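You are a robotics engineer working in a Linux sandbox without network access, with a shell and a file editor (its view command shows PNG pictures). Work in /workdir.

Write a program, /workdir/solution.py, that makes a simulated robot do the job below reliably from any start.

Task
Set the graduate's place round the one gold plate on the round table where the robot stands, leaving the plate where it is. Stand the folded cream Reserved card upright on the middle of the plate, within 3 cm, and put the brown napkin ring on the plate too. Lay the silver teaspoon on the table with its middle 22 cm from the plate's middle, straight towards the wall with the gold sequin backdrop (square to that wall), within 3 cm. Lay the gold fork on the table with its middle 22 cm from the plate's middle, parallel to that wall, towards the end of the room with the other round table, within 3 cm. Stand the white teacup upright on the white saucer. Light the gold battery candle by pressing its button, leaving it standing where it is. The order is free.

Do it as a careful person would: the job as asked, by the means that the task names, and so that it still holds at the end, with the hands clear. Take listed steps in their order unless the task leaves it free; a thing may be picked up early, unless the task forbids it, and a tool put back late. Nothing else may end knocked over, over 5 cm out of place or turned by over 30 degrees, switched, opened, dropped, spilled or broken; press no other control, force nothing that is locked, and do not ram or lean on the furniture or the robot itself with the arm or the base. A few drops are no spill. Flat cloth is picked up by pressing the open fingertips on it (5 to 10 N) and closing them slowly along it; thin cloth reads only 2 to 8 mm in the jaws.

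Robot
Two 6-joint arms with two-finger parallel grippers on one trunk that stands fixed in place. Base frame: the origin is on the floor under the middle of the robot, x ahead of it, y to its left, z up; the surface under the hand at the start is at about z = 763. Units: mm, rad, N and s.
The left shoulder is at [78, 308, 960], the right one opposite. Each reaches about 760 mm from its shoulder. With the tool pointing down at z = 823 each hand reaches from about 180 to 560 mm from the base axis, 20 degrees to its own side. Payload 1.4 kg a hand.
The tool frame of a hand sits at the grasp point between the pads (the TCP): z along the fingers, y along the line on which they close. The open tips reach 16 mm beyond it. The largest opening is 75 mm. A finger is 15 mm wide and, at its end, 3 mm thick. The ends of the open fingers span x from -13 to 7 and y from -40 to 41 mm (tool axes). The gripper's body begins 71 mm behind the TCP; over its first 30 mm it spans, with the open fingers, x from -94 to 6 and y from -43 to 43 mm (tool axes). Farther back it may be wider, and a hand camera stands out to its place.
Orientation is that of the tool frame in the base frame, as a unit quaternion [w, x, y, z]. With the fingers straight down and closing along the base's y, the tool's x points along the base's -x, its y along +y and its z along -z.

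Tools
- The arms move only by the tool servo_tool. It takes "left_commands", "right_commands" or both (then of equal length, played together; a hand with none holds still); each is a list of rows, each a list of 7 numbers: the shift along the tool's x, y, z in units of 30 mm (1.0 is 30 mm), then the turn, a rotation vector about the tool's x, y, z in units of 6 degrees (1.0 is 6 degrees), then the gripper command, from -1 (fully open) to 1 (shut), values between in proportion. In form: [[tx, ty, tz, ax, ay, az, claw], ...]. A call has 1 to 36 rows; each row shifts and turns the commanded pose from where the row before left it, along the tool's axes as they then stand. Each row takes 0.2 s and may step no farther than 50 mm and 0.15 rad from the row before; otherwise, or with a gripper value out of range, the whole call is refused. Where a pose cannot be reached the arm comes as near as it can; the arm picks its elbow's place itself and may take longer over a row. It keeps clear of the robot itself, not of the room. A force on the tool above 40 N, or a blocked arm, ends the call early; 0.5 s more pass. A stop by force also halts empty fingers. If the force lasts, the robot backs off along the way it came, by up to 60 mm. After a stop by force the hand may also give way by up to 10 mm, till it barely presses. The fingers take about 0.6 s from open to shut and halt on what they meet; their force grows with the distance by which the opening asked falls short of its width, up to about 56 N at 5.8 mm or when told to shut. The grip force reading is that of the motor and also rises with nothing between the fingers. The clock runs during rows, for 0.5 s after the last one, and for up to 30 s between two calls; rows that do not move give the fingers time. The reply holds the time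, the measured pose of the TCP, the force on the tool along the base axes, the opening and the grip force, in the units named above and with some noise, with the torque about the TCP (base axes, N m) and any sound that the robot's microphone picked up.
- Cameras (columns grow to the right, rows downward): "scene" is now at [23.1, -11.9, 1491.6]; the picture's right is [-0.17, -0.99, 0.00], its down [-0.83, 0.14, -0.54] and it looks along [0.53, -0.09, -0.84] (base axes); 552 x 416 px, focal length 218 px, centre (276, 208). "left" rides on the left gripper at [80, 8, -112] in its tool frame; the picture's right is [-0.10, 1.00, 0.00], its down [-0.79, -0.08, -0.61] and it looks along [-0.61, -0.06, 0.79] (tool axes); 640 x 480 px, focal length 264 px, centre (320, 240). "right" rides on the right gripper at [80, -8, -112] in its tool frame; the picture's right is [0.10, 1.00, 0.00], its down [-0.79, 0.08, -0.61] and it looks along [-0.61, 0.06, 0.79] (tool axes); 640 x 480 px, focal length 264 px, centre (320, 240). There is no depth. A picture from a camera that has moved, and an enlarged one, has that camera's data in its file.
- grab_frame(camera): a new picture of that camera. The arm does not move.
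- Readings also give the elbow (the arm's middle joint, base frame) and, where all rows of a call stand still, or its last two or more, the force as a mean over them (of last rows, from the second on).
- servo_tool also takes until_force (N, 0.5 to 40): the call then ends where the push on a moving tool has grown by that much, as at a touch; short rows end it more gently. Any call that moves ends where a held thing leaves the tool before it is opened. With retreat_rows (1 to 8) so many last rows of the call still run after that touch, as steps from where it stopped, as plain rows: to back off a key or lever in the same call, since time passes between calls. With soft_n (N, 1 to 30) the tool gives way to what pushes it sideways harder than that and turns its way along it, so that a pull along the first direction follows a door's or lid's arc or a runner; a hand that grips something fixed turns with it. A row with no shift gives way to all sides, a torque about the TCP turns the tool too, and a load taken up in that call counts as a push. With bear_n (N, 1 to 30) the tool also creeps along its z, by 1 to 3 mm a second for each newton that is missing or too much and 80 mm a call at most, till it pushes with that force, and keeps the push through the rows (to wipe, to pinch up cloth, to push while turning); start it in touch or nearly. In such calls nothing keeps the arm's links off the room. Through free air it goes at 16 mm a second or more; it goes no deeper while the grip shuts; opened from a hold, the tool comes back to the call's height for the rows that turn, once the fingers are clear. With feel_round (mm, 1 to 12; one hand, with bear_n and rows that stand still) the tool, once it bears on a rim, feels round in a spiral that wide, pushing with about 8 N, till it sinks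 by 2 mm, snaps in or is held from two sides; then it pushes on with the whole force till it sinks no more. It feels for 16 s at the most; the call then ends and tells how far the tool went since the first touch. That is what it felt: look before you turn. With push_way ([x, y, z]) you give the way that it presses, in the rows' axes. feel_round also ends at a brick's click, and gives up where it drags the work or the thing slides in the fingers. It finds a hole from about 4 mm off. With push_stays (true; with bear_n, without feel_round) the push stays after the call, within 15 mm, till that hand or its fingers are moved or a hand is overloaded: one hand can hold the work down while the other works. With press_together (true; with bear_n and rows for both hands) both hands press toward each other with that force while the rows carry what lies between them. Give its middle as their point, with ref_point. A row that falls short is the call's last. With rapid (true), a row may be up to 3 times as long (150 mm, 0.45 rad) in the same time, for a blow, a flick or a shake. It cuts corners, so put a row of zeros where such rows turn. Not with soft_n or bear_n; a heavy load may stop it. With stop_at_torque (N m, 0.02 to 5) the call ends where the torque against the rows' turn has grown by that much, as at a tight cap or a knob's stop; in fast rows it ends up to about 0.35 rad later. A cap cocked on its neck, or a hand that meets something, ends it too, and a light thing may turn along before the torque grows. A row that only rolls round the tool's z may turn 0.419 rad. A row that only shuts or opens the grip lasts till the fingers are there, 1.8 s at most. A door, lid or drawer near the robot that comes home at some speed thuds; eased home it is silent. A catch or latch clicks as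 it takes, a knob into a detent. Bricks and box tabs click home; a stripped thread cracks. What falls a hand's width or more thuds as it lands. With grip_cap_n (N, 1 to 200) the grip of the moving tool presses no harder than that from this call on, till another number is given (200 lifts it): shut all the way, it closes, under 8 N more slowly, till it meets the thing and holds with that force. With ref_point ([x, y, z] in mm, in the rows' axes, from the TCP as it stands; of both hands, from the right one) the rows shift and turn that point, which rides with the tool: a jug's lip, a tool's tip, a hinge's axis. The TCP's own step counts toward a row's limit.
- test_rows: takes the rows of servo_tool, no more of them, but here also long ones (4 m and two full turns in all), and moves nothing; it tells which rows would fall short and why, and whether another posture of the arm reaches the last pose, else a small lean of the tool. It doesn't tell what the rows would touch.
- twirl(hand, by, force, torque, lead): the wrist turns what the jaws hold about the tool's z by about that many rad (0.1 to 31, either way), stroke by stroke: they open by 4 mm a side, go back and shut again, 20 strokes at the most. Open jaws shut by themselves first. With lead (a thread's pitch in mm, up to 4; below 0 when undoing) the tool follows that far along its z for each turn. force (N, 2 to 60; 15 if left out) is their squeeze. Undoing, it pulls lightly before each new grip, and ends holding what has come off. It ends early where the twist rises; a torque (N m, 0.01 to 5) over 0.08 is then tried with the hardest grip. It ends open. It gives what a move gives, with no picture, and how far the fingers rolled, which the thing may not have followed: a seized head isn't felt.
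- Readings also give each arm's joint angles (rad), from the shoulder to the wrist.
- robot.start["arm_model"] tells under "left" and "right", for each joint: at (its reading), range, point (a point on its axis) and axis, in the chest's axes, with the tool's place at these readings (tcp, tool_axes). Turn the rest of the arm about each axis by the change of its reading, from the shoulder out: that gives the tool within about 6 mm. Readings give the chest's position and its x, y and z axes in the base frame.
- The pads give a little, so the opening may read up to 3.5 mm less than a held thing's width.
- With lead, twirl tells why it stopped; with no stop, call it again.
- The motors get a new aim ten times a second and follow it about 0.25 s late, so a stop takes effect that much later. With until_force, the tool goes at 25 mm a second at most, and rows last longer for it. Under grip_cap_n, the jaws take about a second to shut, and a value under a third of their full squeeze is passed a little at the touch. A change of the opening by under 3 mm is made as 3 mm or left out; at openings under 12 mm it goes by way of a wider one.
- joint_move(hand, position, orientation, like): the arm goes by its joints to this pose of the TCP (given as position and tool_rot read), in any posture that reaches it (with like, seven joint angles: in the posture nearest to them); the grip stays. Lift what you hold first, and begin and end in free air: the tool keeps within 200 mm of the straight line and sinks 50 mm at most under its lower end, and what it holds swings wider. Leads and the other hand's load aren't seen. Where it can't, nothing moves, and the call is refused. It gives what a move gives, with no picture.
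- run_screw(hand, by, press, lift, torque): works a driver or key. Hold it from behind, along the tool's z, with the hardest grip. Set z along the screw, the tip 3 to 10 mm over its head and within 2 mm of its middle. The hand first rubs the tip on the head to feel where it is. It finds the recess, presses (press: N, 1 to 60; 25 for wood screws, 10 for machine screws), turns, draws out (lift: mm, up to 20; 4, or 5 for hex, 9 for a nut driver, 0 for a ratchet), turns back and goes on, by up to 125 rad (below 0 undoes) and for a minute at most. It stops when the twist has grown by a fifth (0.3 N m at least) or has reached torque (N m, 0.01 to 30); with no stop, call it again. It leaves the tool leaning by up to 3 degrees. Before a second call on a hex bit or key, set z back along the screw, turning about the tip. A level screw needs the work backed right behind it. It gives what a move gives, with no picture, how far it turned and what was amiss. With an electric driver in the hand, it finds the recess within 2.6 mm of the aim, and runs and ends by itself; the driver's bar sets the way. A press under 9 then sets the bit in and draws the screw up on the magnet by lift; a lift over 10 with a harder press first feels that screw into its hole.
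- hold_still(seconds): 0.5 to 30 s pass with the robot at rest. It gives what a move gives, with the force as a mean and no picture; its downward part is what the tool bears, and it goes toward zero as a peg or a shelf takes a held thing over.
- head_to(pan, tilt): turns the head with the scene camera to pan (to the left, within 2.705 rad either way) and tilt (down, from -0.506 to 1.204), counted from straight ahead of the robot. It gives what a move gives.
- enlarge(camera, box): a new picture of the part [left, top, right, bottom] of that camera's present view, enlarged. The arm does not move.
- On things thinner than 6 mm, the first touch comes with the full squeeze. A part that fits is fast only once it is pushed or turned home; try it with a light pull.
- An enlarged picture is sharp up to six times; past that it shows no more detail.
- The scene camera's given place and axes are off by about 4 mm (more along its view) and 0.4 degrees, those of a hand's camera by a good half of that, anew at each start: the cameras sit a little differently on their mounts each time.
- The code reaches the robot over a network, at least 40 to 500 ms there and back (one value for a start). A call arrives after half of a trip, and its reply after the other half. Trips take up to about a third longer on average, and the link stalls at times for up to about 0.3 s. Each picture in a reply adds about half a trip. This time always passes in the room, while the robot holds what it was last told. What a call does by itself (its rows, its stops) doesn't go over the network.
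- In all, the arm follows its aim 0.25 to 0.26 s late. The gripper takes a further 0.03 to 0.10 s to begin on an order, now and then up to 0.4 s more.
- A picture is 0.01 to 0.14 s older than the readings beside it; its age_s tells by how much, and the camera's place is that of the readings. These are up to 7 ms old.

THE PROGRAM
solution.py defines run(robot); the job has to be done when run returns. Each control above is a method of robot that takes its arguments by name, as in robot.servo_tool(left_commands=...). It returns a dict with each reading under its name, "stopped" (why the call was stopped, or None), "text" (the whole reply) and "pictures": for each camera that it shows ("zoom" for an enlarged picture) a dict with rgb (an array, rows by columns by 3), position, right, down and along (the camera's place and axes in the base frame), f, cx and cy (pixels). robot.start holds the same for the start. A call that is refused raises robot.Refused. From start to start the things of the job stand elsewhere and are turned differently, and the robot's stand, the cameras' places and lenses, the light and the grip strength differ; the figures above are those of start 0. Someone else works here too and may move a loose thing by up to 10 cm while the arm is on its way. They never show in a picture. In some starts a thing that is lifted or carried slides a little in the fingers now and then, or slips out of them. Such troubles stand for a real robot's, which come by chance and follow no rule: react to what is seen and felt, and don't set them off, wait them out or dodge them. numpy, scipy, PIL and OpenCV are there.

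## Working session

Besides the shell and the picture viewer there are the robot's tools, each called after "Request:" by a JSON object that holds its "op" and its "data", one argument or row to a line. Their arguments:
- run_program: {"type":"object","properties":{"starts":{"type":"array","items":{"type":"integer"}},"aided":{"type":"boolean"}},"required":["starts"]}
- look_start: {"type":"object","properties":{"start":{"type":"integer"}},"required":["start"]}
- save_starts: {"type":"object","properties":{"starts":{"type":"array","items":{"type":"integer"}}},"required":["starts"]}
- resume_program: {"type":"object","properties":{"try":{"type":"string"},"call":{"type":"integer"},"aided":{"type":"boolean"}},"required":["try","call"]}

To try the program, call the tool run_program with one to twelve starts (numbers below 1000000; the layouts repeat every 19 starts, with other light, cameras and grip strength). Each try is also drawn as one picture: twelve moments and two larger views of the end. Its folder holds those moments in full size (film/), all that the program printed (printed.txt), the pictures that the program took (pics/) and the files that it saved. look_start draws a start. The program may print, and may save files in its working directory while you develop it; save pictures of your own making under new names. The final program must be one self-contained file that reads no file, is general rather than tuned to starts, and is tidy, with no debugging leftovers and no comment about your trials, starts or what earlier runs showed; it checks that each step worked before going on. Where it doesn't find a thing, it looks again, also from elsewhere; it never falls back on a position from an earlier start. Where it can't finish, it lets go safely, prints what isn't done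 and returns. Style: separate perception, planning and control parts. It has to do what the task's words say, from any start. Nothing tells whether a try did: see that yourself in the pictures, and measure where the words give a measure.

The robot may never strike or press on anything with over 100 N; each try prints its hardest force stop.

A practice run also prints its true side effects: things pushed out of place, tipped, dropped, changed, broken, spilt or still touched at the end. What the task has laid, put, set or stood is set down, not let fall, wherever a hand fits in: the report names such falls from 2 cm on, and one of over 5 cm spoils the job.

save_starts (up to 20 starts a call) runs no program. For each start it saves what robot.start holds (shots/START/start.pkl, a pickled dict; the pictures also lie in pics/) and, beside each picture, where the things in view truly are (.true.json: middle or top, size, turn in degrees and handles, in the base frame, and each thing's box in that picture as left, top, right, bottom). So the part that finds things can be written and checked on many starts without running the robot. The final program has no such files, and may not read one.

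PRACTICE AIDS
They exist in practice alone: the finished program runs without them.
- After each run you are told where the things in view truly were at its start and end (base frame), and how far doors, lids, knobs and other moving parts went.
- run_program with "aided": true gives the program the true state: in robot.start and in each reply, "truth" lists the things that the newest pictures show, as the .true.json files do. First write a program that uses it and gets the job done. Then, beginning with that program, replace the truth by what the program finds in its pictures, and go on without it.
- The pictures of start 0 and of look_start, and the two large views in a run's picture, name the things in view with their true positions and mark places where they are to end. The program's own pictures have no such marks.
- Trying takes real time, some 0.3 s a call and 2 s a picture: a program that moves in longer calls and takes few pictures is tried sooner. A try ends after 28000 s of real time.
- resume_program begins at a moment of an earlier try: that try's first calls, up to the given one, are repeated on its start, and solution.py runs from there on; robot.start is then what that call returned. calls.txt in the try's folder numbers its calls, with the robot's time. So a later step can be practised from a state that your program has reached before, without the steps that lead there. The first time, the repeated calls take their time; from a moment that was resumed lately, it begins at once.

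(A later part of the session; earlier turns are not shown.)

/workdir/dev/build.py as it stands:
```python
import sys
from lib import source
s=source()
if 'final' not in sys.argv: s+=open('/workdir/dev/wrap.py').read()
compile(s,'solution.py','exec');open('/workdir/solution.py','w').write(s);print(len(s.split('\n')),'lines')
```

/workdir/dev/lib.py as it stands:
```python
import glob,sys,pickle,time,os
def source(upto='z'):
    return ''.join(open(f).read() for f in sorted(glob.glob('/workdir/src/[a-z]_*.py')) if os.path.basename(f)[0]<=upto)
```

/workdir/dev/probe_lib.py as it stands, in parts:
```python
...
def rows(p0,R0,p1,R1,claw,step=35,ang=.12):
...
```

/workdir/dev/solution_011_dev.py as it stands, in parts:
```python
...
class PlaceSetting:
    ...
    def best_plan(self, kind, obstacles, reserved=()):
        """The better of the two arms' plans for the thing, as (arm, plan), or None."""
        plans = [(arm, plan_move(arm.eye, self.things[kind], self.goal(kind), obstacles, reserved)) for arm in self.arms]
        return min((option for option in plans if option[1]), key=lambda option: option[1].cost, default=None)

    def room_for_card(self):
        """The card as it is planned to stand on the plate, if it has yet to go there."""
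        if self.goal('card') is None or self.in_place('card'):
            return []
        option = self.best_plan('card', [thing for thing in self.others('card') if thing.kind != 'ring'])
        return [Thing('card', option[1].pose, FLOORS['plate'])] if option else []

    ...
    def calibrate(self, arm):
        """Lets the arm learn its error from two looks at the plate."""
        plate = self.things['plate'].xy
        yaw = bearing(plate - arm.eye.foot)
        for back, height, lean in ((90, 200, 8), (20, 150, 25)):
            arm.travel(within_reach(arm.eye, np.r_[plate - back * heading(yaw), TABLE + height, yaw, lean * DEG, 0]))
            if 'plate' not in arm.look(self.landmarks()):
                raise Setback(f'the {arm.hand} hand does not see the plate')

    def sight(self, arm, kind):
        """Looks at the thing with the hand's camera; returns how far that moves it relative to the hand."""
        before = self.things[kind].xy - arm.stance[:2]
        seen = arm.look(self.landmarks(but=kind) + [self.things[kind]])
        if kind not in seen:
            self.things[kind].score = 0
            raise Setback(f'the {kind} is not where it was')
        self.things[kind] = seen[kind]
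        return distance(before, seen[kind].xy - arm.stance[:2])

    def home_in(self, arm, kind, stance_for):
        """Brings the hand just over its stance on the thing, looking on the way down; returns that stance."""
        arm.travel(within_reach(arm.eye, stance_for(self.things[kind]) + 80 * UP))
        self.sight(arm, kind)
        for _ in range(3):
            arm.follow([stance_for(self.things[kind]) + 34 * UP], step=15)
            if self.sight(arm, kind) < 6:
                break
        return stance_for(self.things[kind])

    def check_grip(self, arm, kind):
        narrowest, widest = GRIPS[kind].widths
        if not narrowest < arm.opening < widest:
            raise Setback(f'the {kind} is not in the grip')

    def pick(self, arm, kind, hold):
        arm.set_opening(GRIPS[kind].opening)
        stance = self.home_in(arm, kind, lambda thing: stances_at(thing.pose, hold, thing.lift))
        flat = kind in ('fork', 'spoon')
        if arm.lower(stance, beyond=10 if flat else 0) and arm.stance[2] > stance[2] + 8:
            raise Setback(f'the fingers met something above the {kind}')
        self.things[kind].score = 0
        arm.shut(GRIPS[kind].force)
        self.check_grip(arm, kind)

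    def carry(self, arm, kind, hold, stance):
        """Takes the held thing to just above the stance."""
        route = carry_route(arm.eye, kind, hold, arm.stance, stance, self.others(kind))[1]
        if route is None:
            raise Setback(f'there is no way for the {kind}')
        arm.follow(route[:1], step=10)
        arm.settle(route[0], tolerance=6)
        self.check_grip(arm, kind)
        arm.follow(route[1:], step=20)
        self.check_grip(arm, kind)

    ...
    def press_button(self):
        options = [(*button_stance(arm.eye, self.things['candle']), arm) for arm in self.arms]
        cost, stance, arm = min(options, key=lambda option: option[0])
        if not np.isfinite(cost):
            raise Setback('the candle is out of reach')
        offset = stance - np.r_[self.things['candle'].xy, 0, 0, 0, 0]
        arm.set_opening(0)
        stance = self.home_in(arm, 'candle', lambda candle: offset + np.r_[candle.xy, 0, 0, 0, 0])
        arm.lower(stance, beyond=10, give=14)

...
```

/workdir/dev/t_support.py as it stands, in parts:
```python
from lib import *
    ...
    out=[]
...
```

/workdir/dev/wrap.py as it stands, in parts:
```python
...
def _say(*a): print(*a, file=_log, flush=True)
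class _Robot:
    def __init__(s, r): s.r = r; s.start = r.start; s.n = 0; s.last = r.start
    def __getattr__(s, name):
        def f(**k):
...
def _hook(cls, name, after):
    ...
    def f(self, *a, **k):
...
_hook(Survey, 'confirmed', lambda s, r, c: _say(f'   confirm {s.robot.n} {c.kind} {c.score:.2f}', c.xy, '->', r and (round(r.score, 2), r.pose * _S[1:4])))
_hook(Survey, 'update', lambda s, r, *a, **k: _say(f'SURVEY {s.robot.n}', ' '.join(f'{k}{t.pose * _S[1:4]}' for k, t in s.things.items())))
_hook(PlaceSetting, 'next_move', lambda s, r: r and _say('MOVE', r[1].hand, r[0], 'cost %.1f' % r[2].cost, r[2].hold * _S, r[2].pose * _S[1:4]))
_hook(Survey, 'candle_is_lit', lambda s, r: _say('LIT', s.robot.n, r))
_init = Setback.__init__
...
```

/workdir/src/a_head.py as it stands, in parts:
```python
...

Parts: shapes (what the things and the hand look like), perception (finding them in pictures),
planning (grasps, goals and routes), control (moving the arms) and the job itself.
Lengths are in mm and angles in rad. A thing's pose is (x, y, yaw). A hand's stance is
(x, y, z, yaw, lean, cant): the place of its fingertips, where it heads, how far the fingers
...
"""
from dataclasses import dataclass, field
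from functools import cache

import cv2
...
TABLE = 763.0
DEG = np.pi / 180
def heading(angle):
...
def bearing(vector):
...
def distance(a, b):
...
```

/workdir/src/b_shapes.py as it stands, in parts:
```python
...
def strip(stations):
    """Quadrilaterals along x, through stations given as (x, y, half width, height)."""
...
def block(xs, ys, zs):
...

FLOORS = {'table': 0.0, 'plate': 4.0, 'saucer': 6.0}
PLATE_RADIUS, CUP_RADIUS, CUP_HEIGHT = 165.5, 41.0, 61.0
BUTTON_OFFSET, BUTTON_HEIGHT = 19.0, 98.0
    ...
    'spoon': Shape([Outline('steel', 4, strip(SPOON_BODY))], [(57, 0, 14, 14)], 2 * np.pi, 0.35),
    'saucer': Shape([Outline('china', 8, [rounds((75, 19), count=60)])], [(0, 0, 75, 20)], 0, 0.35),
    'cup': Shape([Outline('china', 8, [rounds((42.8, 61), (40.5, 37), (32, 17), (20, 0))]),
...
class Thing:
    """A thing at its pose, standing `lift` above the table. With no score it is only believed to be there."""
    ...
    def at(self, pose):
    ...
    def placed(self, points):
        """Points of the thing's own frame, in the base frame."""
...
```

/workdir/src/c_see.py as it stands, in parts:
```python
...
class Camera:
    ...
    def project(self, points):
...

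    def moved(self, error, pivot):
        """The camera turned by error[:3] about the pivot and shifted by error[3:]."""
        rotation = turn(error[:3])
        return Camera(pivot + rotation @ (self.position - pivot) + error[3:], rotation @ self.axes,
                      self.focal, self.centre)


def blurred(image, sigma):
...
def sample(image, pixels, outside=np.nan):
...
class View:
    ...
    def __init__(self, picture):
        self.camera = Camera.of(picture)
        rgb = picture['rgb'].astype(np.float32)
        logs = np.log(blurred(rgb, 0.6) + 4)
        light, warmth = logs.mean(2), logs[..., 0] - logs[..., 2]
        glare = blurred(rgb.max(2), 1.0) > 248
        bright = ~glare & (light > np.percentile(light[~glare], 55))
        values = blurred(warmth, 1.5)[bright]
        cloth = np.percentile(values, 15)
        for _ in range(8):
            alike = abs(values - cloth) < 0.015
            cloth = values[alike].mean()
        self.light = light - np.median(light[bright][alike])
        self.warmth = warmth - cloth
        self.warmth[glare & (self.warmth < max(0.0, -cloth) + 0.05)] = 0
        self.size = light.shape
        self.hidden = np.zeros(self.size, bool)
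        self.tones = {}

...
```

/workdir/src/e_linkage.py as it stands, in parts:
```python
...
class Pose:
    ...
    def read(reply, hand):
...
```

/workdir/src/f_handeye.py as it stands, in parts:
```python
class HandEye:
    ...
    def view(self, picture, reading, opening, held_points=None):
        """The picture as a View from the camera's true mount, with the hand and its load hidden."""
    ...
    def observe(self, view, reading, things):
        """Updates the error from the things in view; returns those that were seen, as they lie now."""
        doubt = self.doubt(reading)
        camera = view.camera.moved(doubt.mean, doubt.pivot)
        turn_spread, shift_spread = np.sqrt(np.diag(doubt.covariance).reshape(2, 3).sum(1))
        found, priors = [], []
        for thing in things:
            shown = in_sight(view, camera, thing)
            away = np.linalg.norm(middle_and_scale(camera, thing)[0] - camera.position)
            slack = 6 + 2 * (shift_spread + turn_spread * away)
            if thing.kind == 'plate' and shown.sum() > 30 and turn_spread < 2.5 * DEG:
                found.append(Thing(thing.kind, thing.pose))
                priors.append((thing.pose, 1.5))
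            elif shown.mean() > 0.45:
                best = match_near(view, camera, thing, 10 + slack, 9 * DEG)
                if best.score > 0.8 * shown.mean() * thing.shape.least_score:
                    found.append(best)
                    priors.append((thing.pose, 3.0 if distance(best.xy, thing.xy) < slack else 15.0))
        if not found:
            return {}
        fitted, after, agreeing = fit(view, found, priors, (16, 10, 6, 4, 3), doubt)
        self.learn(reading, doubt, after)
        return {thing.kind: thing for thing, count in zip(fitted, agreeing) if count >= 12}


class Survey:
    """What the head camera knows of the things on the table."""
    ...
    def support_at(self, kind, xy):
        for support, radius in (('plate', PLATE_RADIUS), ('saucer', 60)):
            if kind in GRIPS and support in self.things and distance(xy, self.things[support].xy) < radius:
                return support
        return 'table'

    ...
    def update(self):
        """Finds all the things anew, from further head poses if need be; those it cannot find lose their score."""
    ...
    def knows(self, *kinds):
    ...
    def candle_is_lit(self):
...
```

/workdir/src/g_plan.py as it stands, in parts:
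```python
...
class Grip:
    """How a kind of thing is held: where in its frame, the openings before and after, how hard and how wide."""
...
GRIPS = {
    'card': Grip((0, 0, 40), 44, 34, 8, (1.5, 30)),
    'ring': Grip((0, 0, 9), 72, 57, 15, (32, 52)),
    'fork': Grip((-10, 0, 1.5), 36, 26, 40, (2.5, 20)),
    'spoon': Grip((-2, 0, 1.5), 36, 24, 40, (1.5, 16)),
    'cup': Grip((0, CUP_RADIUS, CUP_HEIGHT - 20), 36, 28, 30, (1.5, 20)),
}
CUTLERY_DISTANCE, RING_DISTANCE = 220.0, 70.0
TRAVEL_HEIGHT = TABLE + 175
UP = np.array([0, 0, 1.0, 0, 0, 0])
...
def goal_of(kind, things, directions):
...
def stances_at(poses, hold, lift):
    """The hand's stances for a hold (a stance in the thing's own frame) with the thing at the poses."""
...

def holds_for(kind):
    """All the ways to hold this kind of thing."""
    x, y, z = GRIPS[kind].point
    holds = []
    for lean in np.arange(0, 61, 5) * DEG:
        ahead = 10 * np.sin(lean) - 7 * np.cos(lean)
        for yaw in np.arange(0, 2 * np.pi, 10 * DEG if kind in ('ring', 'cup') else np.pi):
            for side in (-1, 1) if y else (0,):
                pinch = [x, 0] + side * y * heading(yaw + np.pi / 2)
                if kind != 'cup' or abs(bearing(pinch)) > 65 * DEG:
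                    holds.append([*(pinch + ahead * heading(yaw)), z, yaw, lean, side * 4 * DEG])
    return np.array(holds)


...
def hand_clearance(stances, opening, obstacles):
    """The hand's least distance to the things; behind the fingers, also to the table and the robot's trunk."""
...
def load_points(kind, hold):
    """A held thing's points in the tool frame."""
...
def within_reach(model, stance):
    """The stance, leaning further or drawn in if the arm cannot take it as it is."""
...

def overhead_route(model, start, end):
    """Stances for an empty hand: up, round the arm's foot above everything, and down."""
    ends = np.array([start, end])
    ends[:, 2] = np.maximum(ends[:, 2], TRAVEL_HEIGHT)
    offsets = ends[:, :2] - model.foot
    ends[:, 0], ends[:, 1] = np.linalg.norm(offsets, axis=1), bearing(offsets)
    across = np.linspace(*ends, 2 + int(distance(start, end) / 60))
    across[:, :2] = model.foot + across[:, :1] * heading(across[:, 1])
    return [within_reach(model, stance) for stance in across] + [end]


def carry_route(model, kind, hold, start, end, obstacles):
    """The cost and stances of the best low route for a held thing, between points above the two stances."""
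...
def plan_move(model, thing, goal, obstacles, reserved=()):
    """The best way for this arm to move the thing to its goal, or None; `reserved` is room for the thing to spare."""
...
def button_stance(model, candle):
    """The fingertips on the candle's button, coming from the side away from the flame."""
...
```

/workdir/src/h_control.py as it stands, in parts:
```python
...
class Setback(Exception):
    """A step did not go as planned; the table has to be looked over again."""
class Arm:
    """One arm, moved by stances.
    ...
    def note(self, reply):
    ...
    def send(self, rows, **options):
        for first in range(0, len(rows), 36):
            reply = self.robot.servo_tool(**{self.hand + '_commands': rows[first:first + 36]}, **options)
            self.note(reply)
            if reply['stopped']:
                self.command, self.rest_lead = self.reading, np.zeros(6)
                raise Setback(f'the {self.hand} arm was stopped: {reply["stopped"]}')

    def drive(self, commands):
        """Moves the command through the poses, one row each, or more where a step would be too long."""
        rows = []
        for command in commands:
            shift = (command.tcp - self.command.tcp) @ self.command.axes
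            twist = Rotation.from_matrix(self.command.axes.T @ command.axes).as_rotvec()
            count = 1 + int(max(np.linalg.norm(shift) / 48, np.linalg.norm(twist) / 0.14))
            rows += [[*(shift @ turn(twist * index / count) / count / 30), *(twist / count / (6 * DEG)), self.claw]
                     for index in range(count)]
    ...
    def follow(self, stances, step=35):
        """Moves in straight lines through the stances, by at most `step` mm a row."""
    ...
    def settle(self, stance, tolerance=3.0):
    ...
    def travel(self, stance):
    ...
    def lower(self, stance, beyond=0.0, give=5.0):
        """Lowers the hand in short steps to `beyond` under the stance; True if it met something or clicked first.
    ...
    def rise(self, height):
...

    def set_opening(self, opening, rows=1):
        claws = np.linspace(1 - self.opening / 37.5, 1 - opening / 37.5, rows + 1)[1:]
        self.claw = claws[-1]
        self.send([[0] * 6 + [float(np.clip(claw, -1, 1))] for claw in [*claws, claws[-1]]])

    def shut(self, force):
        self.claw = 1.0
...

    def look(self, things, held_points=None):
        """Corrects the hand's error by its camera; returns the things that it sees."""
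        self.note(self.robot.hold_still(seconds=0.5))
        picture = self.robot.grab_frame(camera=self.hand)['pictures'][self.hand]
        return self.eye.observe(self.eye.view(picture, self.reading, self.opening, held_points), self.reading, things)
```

View /workdir/start0/pics/000_scene.png

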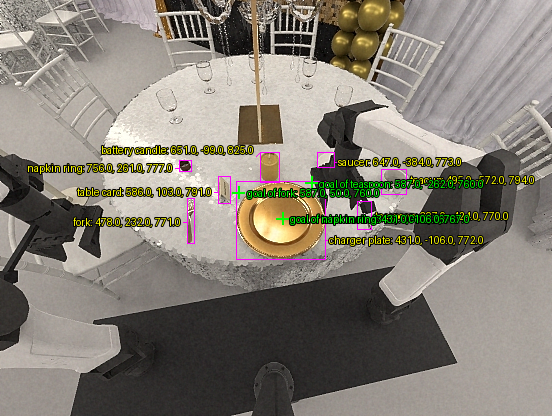

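```bash
cd /workdir; cp -r src dev/src_011; cd src
python3 - <<'EOF'
import re,os
e=open('e_linkage.py').read();f=open('f_handeye.py').read()
print(e[:60], '...', e[-80:]); print(f[:60])
os.rename('d_room.py','e_room.py');os.rename('c_see.py','d_see.py');os.remove('e_linkage.py')
open('c_kinematics.py','w').write('# ======================================================================== kinematics\n\n'+e)
def sub(fn,a,b):
    s=open(fn).read();assert s.count(a)==1,(fn,a,s.count(a));open(fn,'w').write(s.replace(a,b))
sub('a_head.py','''Parts: shapes (what the things and the hand look like), perception (finding them in pictures),
planning (grasps, goals and routes), control (moving the arms) and the job itself.
''','''Parts: shapes (what the things and the hand look like), kinematics (the arms' joints), perception
(finding things in pictures), planning (grasps, goals and routes), control (moving the arms) and the job.
''')
sub('a_head.py','''from dataclasses import dataclass, field
from functools import cache
''','''from collections import Counter
from dataclasses import dataclass, field
from functools import cache, partial
''')
sub('d_see.py','''        glare = blurred(rgb.max(2), 1.0) > 248
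        bright = ~glare & (light > np.percentile(light[~glare], 55))
''','''        glare = blurred(rgb.max(2), 1.0) > 248
        usable = ~glare & self.camera.sees_worktop(light.shape)
        usable = usable if usable.mean() > 0.1 else ~glare
        bright = usable & (light > np.percentile(light[usable], 45))
''')
sub('d_see.py','''    def moved(self, error, pivot):
        """The camera turned''','''    def sees_worktop(self, size):
        """Which pixels look at the table's level near the robot."""
        rays = self.rays(np.indices(size)[::-1].transpose(1, 2, 0) + 0.5)
        places = self.position[:2] + rays[..., :2] * (TABLE - self.position[2]) / np.minimum(rays[..., 2:], -1e-3)
        return (abs(places) < (1400, 720)).all(-1)

    def moved(self, error, pivot):
        """The camera turned''')
sub('f_handeye.py',"if kind in GRIPS and support in self.things and","if kind in PORTABLE and support in self.things and")
sub('f_handeye.py',"elif shown.mean() > 0.45:","elif shown.mean() > (0.3 if thing.kind == 'saucer' else 0.45):")
sub('b_shapes.py',"FLOORS = {","PORTABLE = ('ring', 'card', 'fork', 'spoon', 'cup')\nFLOORS = {")
sub('b_shapes.py',"PLATE_RADIUS, CUP_RADIUS, CUP_HEIGHT = 165.5, 41.0, 61.0","PLATE_RADIUS, CUP_WALL_SLOPE = 165.5, 14 * DEG")
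sub('g_plan.py',"Grip((0, CUP_RADIUS, CUP_HEIGHT - 20), 36, 28, 30, (1.5, 20))","Grip((0, 37, 41), 34, 26, 30, (1.5, 20))")
sub('g_plan.py',"Grip((0, 0, 9), 72,","Grip((0, 0, 11), 72,")
sub('g_plan.py',"side * 4 * DEG]","side * CUP_WALL_SLOPE]")
sub('g_plan.py','''def holds_for(kind):''','''def pose_in(stance, hold):
    """The pose of a thing that is held in this way by a hand at this stance."""
    yaw = stance[3] - hold[3]
    return np.r_[stance[:2] - hold[0] * heading(yaw) - hold[1] * heading(yaw + np.pi / 2), yaw]


def holds_for(kind):''')
sub('g_plan.py','''def overhead_route(''','''def viewpoint(model, stance, opening, obstacles):
    """A stance well over the given one; set back if there is room, so that the camera sees what is below."""
    above = stance + 80 * UP
    behind = within_reach(model, above - np.r_[50 * np.tan(stance[4]) * heading(stance[3]), 0, 0, 0, 0])
    room = hand_clearance(np.linspace(behind, stance + HOVER * UP, 5), opening, obstacles).min()
    return behind if room > 20 else within_reach(model, above)


def overhead_route(''')
sub('g_plan.py',"TRAVEL_HEIGHT = TABLE + 175","TRAVEL_HEIGHT, HOVER = TABLE + 175, 34.0")
sub('h_control.py','''            reply = self.robot.servo_tool(**{self.hand + '_commands': rows[first:first + 36]}, **options)
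            self.note(reply)
            if reply['stopped']:
                self.command, self.rest_lead = self.reading, np.zeros(6)
                raise Setback(f'the {self.hand} arm was stopped: {reply["stopped"]}')
''','''            try:
                reply = self.robot.servo_tool(**{self.hand + '_commands': rows[first:first + 36]}, **options)
                self.note(reply)
                trouble = reply['stopped']
            except self.robot.Refused as refusal:
                trouble = f'refused ({refusal})'
            if trouble:
                self.pause()
                self.command, self.rest_lead = self.reading, np.zeros(6)
                raise Setback(f'the {self.hand} arm was stopped: {trouble}')

    def pause(self):
        self.note(self.robot.hold_still(seconds=0.5))
''')
sub('h_control.py','''        self.note(self.robot.hold_still(seconds=0.5))
        picture =''','''        self.pause()
        picture =''')
sub('h_control.py','''    def set_opening(''','''    def park(self):
        """Lifts the hand off its work and takes it out of the head camera's way."""
        if distance(self.stance, self.parking) > 50:
            if self.stance[2] < TRAVEL_HEIGHT - 50:
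                self.rise(40)
            self.travel(self.parking)

    def set_opening(''')
sub('h_control.py','''    def shut(self, force):''','''    def holds(self, grip):
        return self.claw == 1 and grip.widths[0] < self.opening < grip.widths[1]

    def shut(self, force):''')
EOF
cat > i_job.py <<'EOF'
# ======================================================================== the job

class PlaceSetting:
    """The job. The table is surveyed after every step, and the next step is the first that is still to do."""
    TRIES = 6

    def __init__(self, robot):
        self.arms = [Arm(robot, hand) for hand in ('right', 'left')]
        self.survey = Survey(robot)
        self.things = self.survey.things
        self.directions = None
        self.uncalibrated = list(self.arms)
        self.lit = False
        self.tries = Counter()
        self.missed_at = {}

    def others(self, kind):
        return [thing for thing in self.things.values() if thing.kind != kind]

    def landmarks(self, but=None):
        return [thing for thing in self.others(but) if thing.score and not thing.lift]

    def goal(self, kind):
        if not self.survey.knows(kind, 'saucer' if kind == 'cup' else 'plate'):
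            return None
        if kind in ('fork', 'spoon') and not self.directions:
            return None
        return goal_of(kind, self.things, self.directions)

    def in_place(self, kind):
        goal = self.goal(kind)
        return goal is not None and distance(goal.places, self.things[kind].xy).min() < goal.tolerance

    def undone(self):
        return [kind for kind in PORTABLE if not self.in_place(kind)] + ['candle'] * (not self.lit)

    def best_plan(self, kind, obstacles, reserved=()):
        """The better of the two arms' plans for the thing, as (arm, plan), or None."""
        plans = [(arm, plan_move(arm.eye, self.things[kind], self.goal(kind), obstacles, reserved)) for arm in self.arms]
        return min((option for option in plans if option[1]), key=lambda option: option[1].cost, default=None)

    def room_for_card(self):
        """The card as it is planned to stand on the plate, if it has yet to go there."""
        if self.goal('card') is None or self.in_place('card'):
            return []
        option = self.best_plan('card', [thing for thing in self.others('card') if thing.kind != 'ring'])
        return [Thing('card', option[1].pose, FLOORS['plate'])] if option else []

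    def steps(self):
        """The steps that are still to do and can be done now, as (name, action), the most urgent first."""
        if self.survey.knows('plate'):
            for arm in self.uncalibrated:
                yield arm.hand, partial(self.calibrate, arm)
        for kind in self.undone():
            if kind == 'candle' and self.survey.knows(kind):
                yield kind, self.press_button
            elif kind in PORTABLE and self.goal(kind):
                option = self.best_plan(kind, self.others(kind), self.room_for_card() if kind == 'ring' else ())
                if option:
                    yield kind, partial(self.move, kind, *option)

    def calibrate(self, arm):
        """Lets the arm learn its error from two looks at the plate."""
        plate = self.things['plate'].xy
        yaw = bearing(plate - arm.eye.foot)
        for back, height, lean in ((90, 200, 8), (20, 150, 25)):
            arm.travel(within_reach(arm.eye, np.r_[plate - back * heading(yaw), TABLE + height, yaw, lean * DEG, 0]))
            if 'plate' not in arm.look(self.landmarks()):
                raise Setback(f'the {arm.hand} hand does not see the plate')
        self.uncalibrated.remove(arm)

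    def sight(self, arm, kind, held_points=None):
        """Looks at the thing with the hand's camera; returns how far that moves it relative to the hand.

        A miss calls for a new survey, unless the last one has already found the thing unmoved after a miss.
        """
        thing = self.things[kind]
        before = thing.xy - arm.stance[:2]
        seen = arm.look(self.landmarks(but=kind) + [thing], held_points)
        if kind not in seen and distance(thing.xy, self.missed_at.get(kind, (0, 0))) > 8:
            self.missed_at[kind], thing.score = thing.xy, 0
            raise Setback(f'the {kind} is not where it was')
        self.things[kind] = seen.get(kind, thing)
        return distance(before, self.things[kind].xy - arm.stance[:2])

    def home_in(self, arm, kind, stance_for):
        """Brings the hand just over its stance on the thing, looking on the way down; returns that stance."""
        arm.travel(viewpoint(arm.eye, stance_for(self.things[kind]), round(arm.opening), self.others(kind)))
        self.sight(arm, kind)
        for _ in range(3):
            arm.follow([stance_for(self.things[kind]) + HOVER * UP], step=15)
            if self.sight(arm, kind) < 6:
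                break
        return stance_for(self.things[kind])

    def check_grip(self, arm, kind):
        if not arm.holds(GRIPS[kind]):
            raise Setback(f'the {kind} is not in the grip')

    def pick(self, arm, kind, hold):
        arm.set_opening(GRIPS[kind].opening)
        stance = self.home_in(arm, kind, lambda thing: stances_at(thing.pose, hold, thing.lift))
        self.things[kind].score = 0
        flat = kind in ('fork', 'spoon')
        if arm.lower(stance, beyond=10 if flat else 0) and arm.stance[2] > stance[2] + 8:
            raise Setback(f'the fingers met something above the {kind}')
        arm.shut(GRIPS[kind].force)
        self.check_grip(arm, kind)

    def carry(self, arm, hold, target):
        """Takes the held thing to just above the target."""
        kind = target.kind
        stance = stances_at(target.pose, hold, target.lift)
        route = carry_route(arm.eye, kind, hold, arm.stance, stance, self.others(kind))[1]
        if route is None:
            raise Setback(f'there is no way for the {kind}')
        arm.follow(route[:1], step=10)
        arm.settle(route[0], tolerance=6)
        self.check_grip(arm, kind)
        arm.follow(route[1:], step=20)
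        self.check_grip(arm, kind)

    def set_down(self, arm, hold, target):
        stance = stances_at(target.pose, hold, target.lift)
        arm.follow([stance + 26 * UP], step=10)
        arm.lower(stance, beyond=4)

    def deliver(self, arm, hold, target):
        """Carries the held thing to the target and sets it down there, after a last look at the place."""
        load = load_points(target.kind, hold)
        self.carry(arm, hold, target)
        if target.kind == 'cup':
            self.sight(arm, 'saucer', load)
            target = target.at([*self.things['saucer'].xy, target.pose[2]])
        else:
            arm.look(self.landmarks(), load)
        self.set_down(arm, hold, target)

    def put_back(self, arm, hold, origin):
        """Returns the held thing to where it was taken or, failing that, lowers it where it is."""
        try:
            self.carry(arm, hold, origin)
        except Setback:
            origin = Thing(origin.kind, pose_in(arm.stance, hold))
        if arm.holds(GRIPS[origin.kind]):
            self.set_down(arm, hold, origin)

    def move(self, kind, arm, plan):
        target = Thing(kind, plan.pose, self.goal(kind).lift)
        try:
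            self.pick(arm, kind, plan.hold)
            self.deliver(arm, plan.hold, target)
        except Setback:
            if arm.holds(GRIPS[kind]):
                self.put_back(arm, plan.hold, self.things[kind])
            raise
        finally:
            if arm.claw == 1:
                pose = pose_in(arm.stance, plan.hold)
                self.things[kind] = Thing(kind, pose, FLOORS[self.survey.support_at(kind, pose)])
                arm.set_opening(GRIPS[kind].release, rows=4)

    def press_button(self):
        options = [(*button_stance(arm.eye, self.things['candle']), arm) for arm in self.arms]
        cost, stance, arm = min(options, key=lambda option: option[0])
        if not np.isfinite(cost):
            raise Setback('the candle is out of reach')
        offset = stance - np.r_[self.things['candle'].xy, 0, 0, 0, 0]
        arm.set_opening(0)
        stance = self.home_in(arm, 'candle', lambda candle: offset + np.r_[candle.xy, 0, 0, 0, 0])
        arm.lower(stance, beyond=10, give=14)

    @staticmethod
    def attempt(action):
        try:
            action()
        except Setback as setback:
            print(f'Setback: {setback}.')
            return False
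        return True

    def take_stock(self):
        """Takes the hands clear and looks the room and the table over."""
        for arm in self.arms:
            for _ in range(3):
                if self.attempt(arm.park):
                    break
        self.directions = self.directions or self.survey.room()
        self.survey.update()
        self.lit = self.survey.knows('candle') and self.survey.candle_is_lit()

    def run(self):
        self.take_stock()
        while self.undone() and self.tries['search'] < 3:
            name, action = next((step for step in self.steps() if self.tries[step[0]] < self.TRIES), ('search', None))
            self.tries[name] += 1
            if action:
                self.attempt(action)
            self.take_stock()
        print('Not done: ' + ', '.join(self.undone()) + '.' if self.undone() else 'The place is set.')


def run(robot):
    PlaceSetting(robot).run()
EOF
cd ../dev; python3 - <<'EOF'
s=open('wrap.py').read()
s=s.replace("""_hook(PlaceSetting, 'next_move', lambda s, r: r and _say('MOVE', r[1].hand, r[0], 'cost %.1f' % r[2].cost, r[2].hold * _S, r[2].pose * _S[1:4]))
""","""_move = PlaceSetting.move
def _movef(s, kind, arm, plan): _say('MOVE', arm.hand, kind, 'cost %.1f' % plan.cost, plan.hold * _S, plan.pose * _S[1:4]); return _move(s, kind, arm, plan)
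PlaceSetting.move = _movef
_is_lit = is_lit
def is_lit(view, candle):
    _say('   glow %.2f' % np.median(sample(view.light, view.camera.project(candle.placed(block((-2, 0, 2), (-2, 0, 2), (106, 110, 114)))), -1))); return _is_lit(view, candle)
""")
s=s.replace("def __init__(s, r): s.r = r;","def __init__(s, r): s.r = r; s.Refused = r.Refused;")
s=s.replace("""f'{k}{t.pose * _S[1:4]}' for k, t in s.things.items()""","""f'{k}{(t.pose * _S[1:4]).round().astype(int)}{t.score:.2f}' for k, t in s.things.items()""")
open('wrap.py','w').write(s)
EOF
python3 build.py; python3 t_support.py 011_start19 011_start20 011_start22 011_start32 | cut -c1-330; python3 t_plan.py 0 5 13 16 2>&1 | grep -E "cup|==|NONE|Error"
```

```text
def tool_axes(stance):
    """The tool's axes, as columns, f ...  np.clip(angles, self.LOWEST + 0.04 / self.MARGIN_SCALE, self.HIGHEST - 0.02)



class HandEye:
    """Learns from a hand camera's pictures h
1528 lines
011_start19 [] (0, 0): sh 0.51 sc 0.38 err 8 | (30, 0): sh 0.69 sc 0.17 err 12 | (-30, 0): sh 0.35 sc 0.12 err 31 | (0, 30): sh 0.46 sc 0.20 err 9 | (0, -30): sh 0.73 sc 0.34 err 6 | (60, 0): sh 0.62 sc 0.06 err 39 | (-60, 0): sh 0.27 sc 0.07 err 40 | (0, 60): sh 0.30 sc 0.10 err 47 | (0, -60): sh 0.77 sc 0.10 err 22 | (90, 0): 
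011_start20 ['plate', 'candle', 'saucer', 'spoon'] (0, 0): sh 0.47 sc 0.36 err 4 | (30, 0): sh 0.73 sc 0.27 err 10 | (-30, 0): sh 0.35 sc 0.14 err 21 | (0, 30): sh 0.57 sc 0.29 err 6 | (0, -30): sh 0.41 sc 0.23 err 12 | (60, 0): sh 0.64 sc 0.13 err 22 | (-60, 0): sh 0.26 sc 0.09 err 40 | (0, 60): sh 0.78 sc 0.12 err 22 | (0, -60
011_start22 ['saucer'] (0, 0): sh 0.67 sc 0.48 err 3 | (30, 0): sh 0.57 sc 0.49 err 14 | (-30, 0): sh 0.54 sc 0.38 err 24 | (0, 30): sh 0.46 sc 0.19 err 28 | (0, -30): sh 0.59 sc 0.23 err 9 | (60, 0): sh 0.53 sc 0.08 err 11 | (-60, 0): sh 0.49 sc 0.10 err 25 | (0, 60): sh 0.36 sc 0.12 err 22 | (0, -60): sh 0.52 sc 0.16 err 16 | 
011_start32 [] (0, 0): sh 0.42 sc 0.32 err 3 | (30, 0): sh 0.64 sc 0.29 err 18 | (-30, 0): sh 0.27 sc 0.13 err 22 | (0, 30): sh 0.41 sc 0.24 err 8 | (0, -30): sh 0.43 sc 0.28 err 5 | (60, 0): sh 0.79 sc 0.19 err 28 | (-60, 0): sh 0.19 sc 0.00 err 60 | (0, 60): sh 0.39 sc 0.11 err 25 | (0, -60): sh 0.43 sc 0.20 err 10 | (90, 0): 
== 0
   cup R cost 0.4 [ 510. -616.    6.   35.] [ 653. -420.   10.] margin 0.44 0.29 room 82 26 route 1.2 lift 46 [ 582. -518.] 0.8s
== 5
   cup R cost 0.6 [ 504. -620.  -35.   50.] [ 690. -504.  -40.] margin 0.44 0.29 room 51 26 route 1.2 lift 46 [ 597. -562.] 0.5s
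== 13
   cup R cost 0.7 [ 537. -633.  -21.   50.] [ 690. -515.  -20.] margin 0.44 0.25 room 51 26 route 1.3 lift 46 [ 614. -574.] 0.4s
== 16
   cup R cost 0.0 [ 421. -585.   15.   15.] [ 571. -460.   20.] margin 0.49 0.28 room 87 27 route 1.3 lift 46 [ 496. -522.] 0.3s
```

```bash
cd /workdir/dev; sed -i "s/count=60)\])\], \[(0, 0, 75, 20)\], 0, 0.35)/count=60)])], [(0, 0, 75, 20)])/" ../src/b_shapes.py; grep -n "'saucer': Shape" ../src/b_shapes.py; python3 build.py; cat > summ.py <<'EOF'
import sys,glob,re
for d in sorted(glob.glob(f'/workdir/runs/{sys.argv[1]}_start*')):
    L=open(d+'/log.txt').read().split('\n');out=[];cur=''
    for l in L:
        if l.startswith('MOVE'): cur=l.split()[2];out.append(f'| {l.split()[1][0]}.{cur} c{l.split()[4]}')
        elif 'lower ->' in l: v=re.findall(r'-?[\d.]+',l.split('[')[1]);out.append(('T' if 'True' in l else 'f')+f'{float(v[2]):+.0f}')
        elif ' shut w' in l: out.append('w'+l.split()[3])
        elif l.startswith('SETBACK'): out.append('<<'+l[8:110]+'>>')
        elif 'SOUND' in l: out.append(l.split('heard:')[-1].strip())
        elif 'TEXT' in l: out.append('{'+l.strip()[5:160]+'}')
        elif 'Traceback' in l: out.append('CRASH')
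    S=[l for l in L if l.startswith('SURVEY')];g=[float(l.split()[1]) for l in L if 'glow' in l]
    sc=lambda l:' '.join(re.findall(r'\](\d\.\d\d)',l))
    print(d.split('/')[-1],' '.join(out),'\n     first',sc(S[0]),'last',sc(S[-1]),'glow',min(g),max(g[:-1] or [0]),g[-1],L[-2])
EOF
```

```text
79:    'saucer': Shape([Outline('china', 8, [rounds((75, 19), count=60)])], [(0, 0, 75, 20)]),
1528 lines
```

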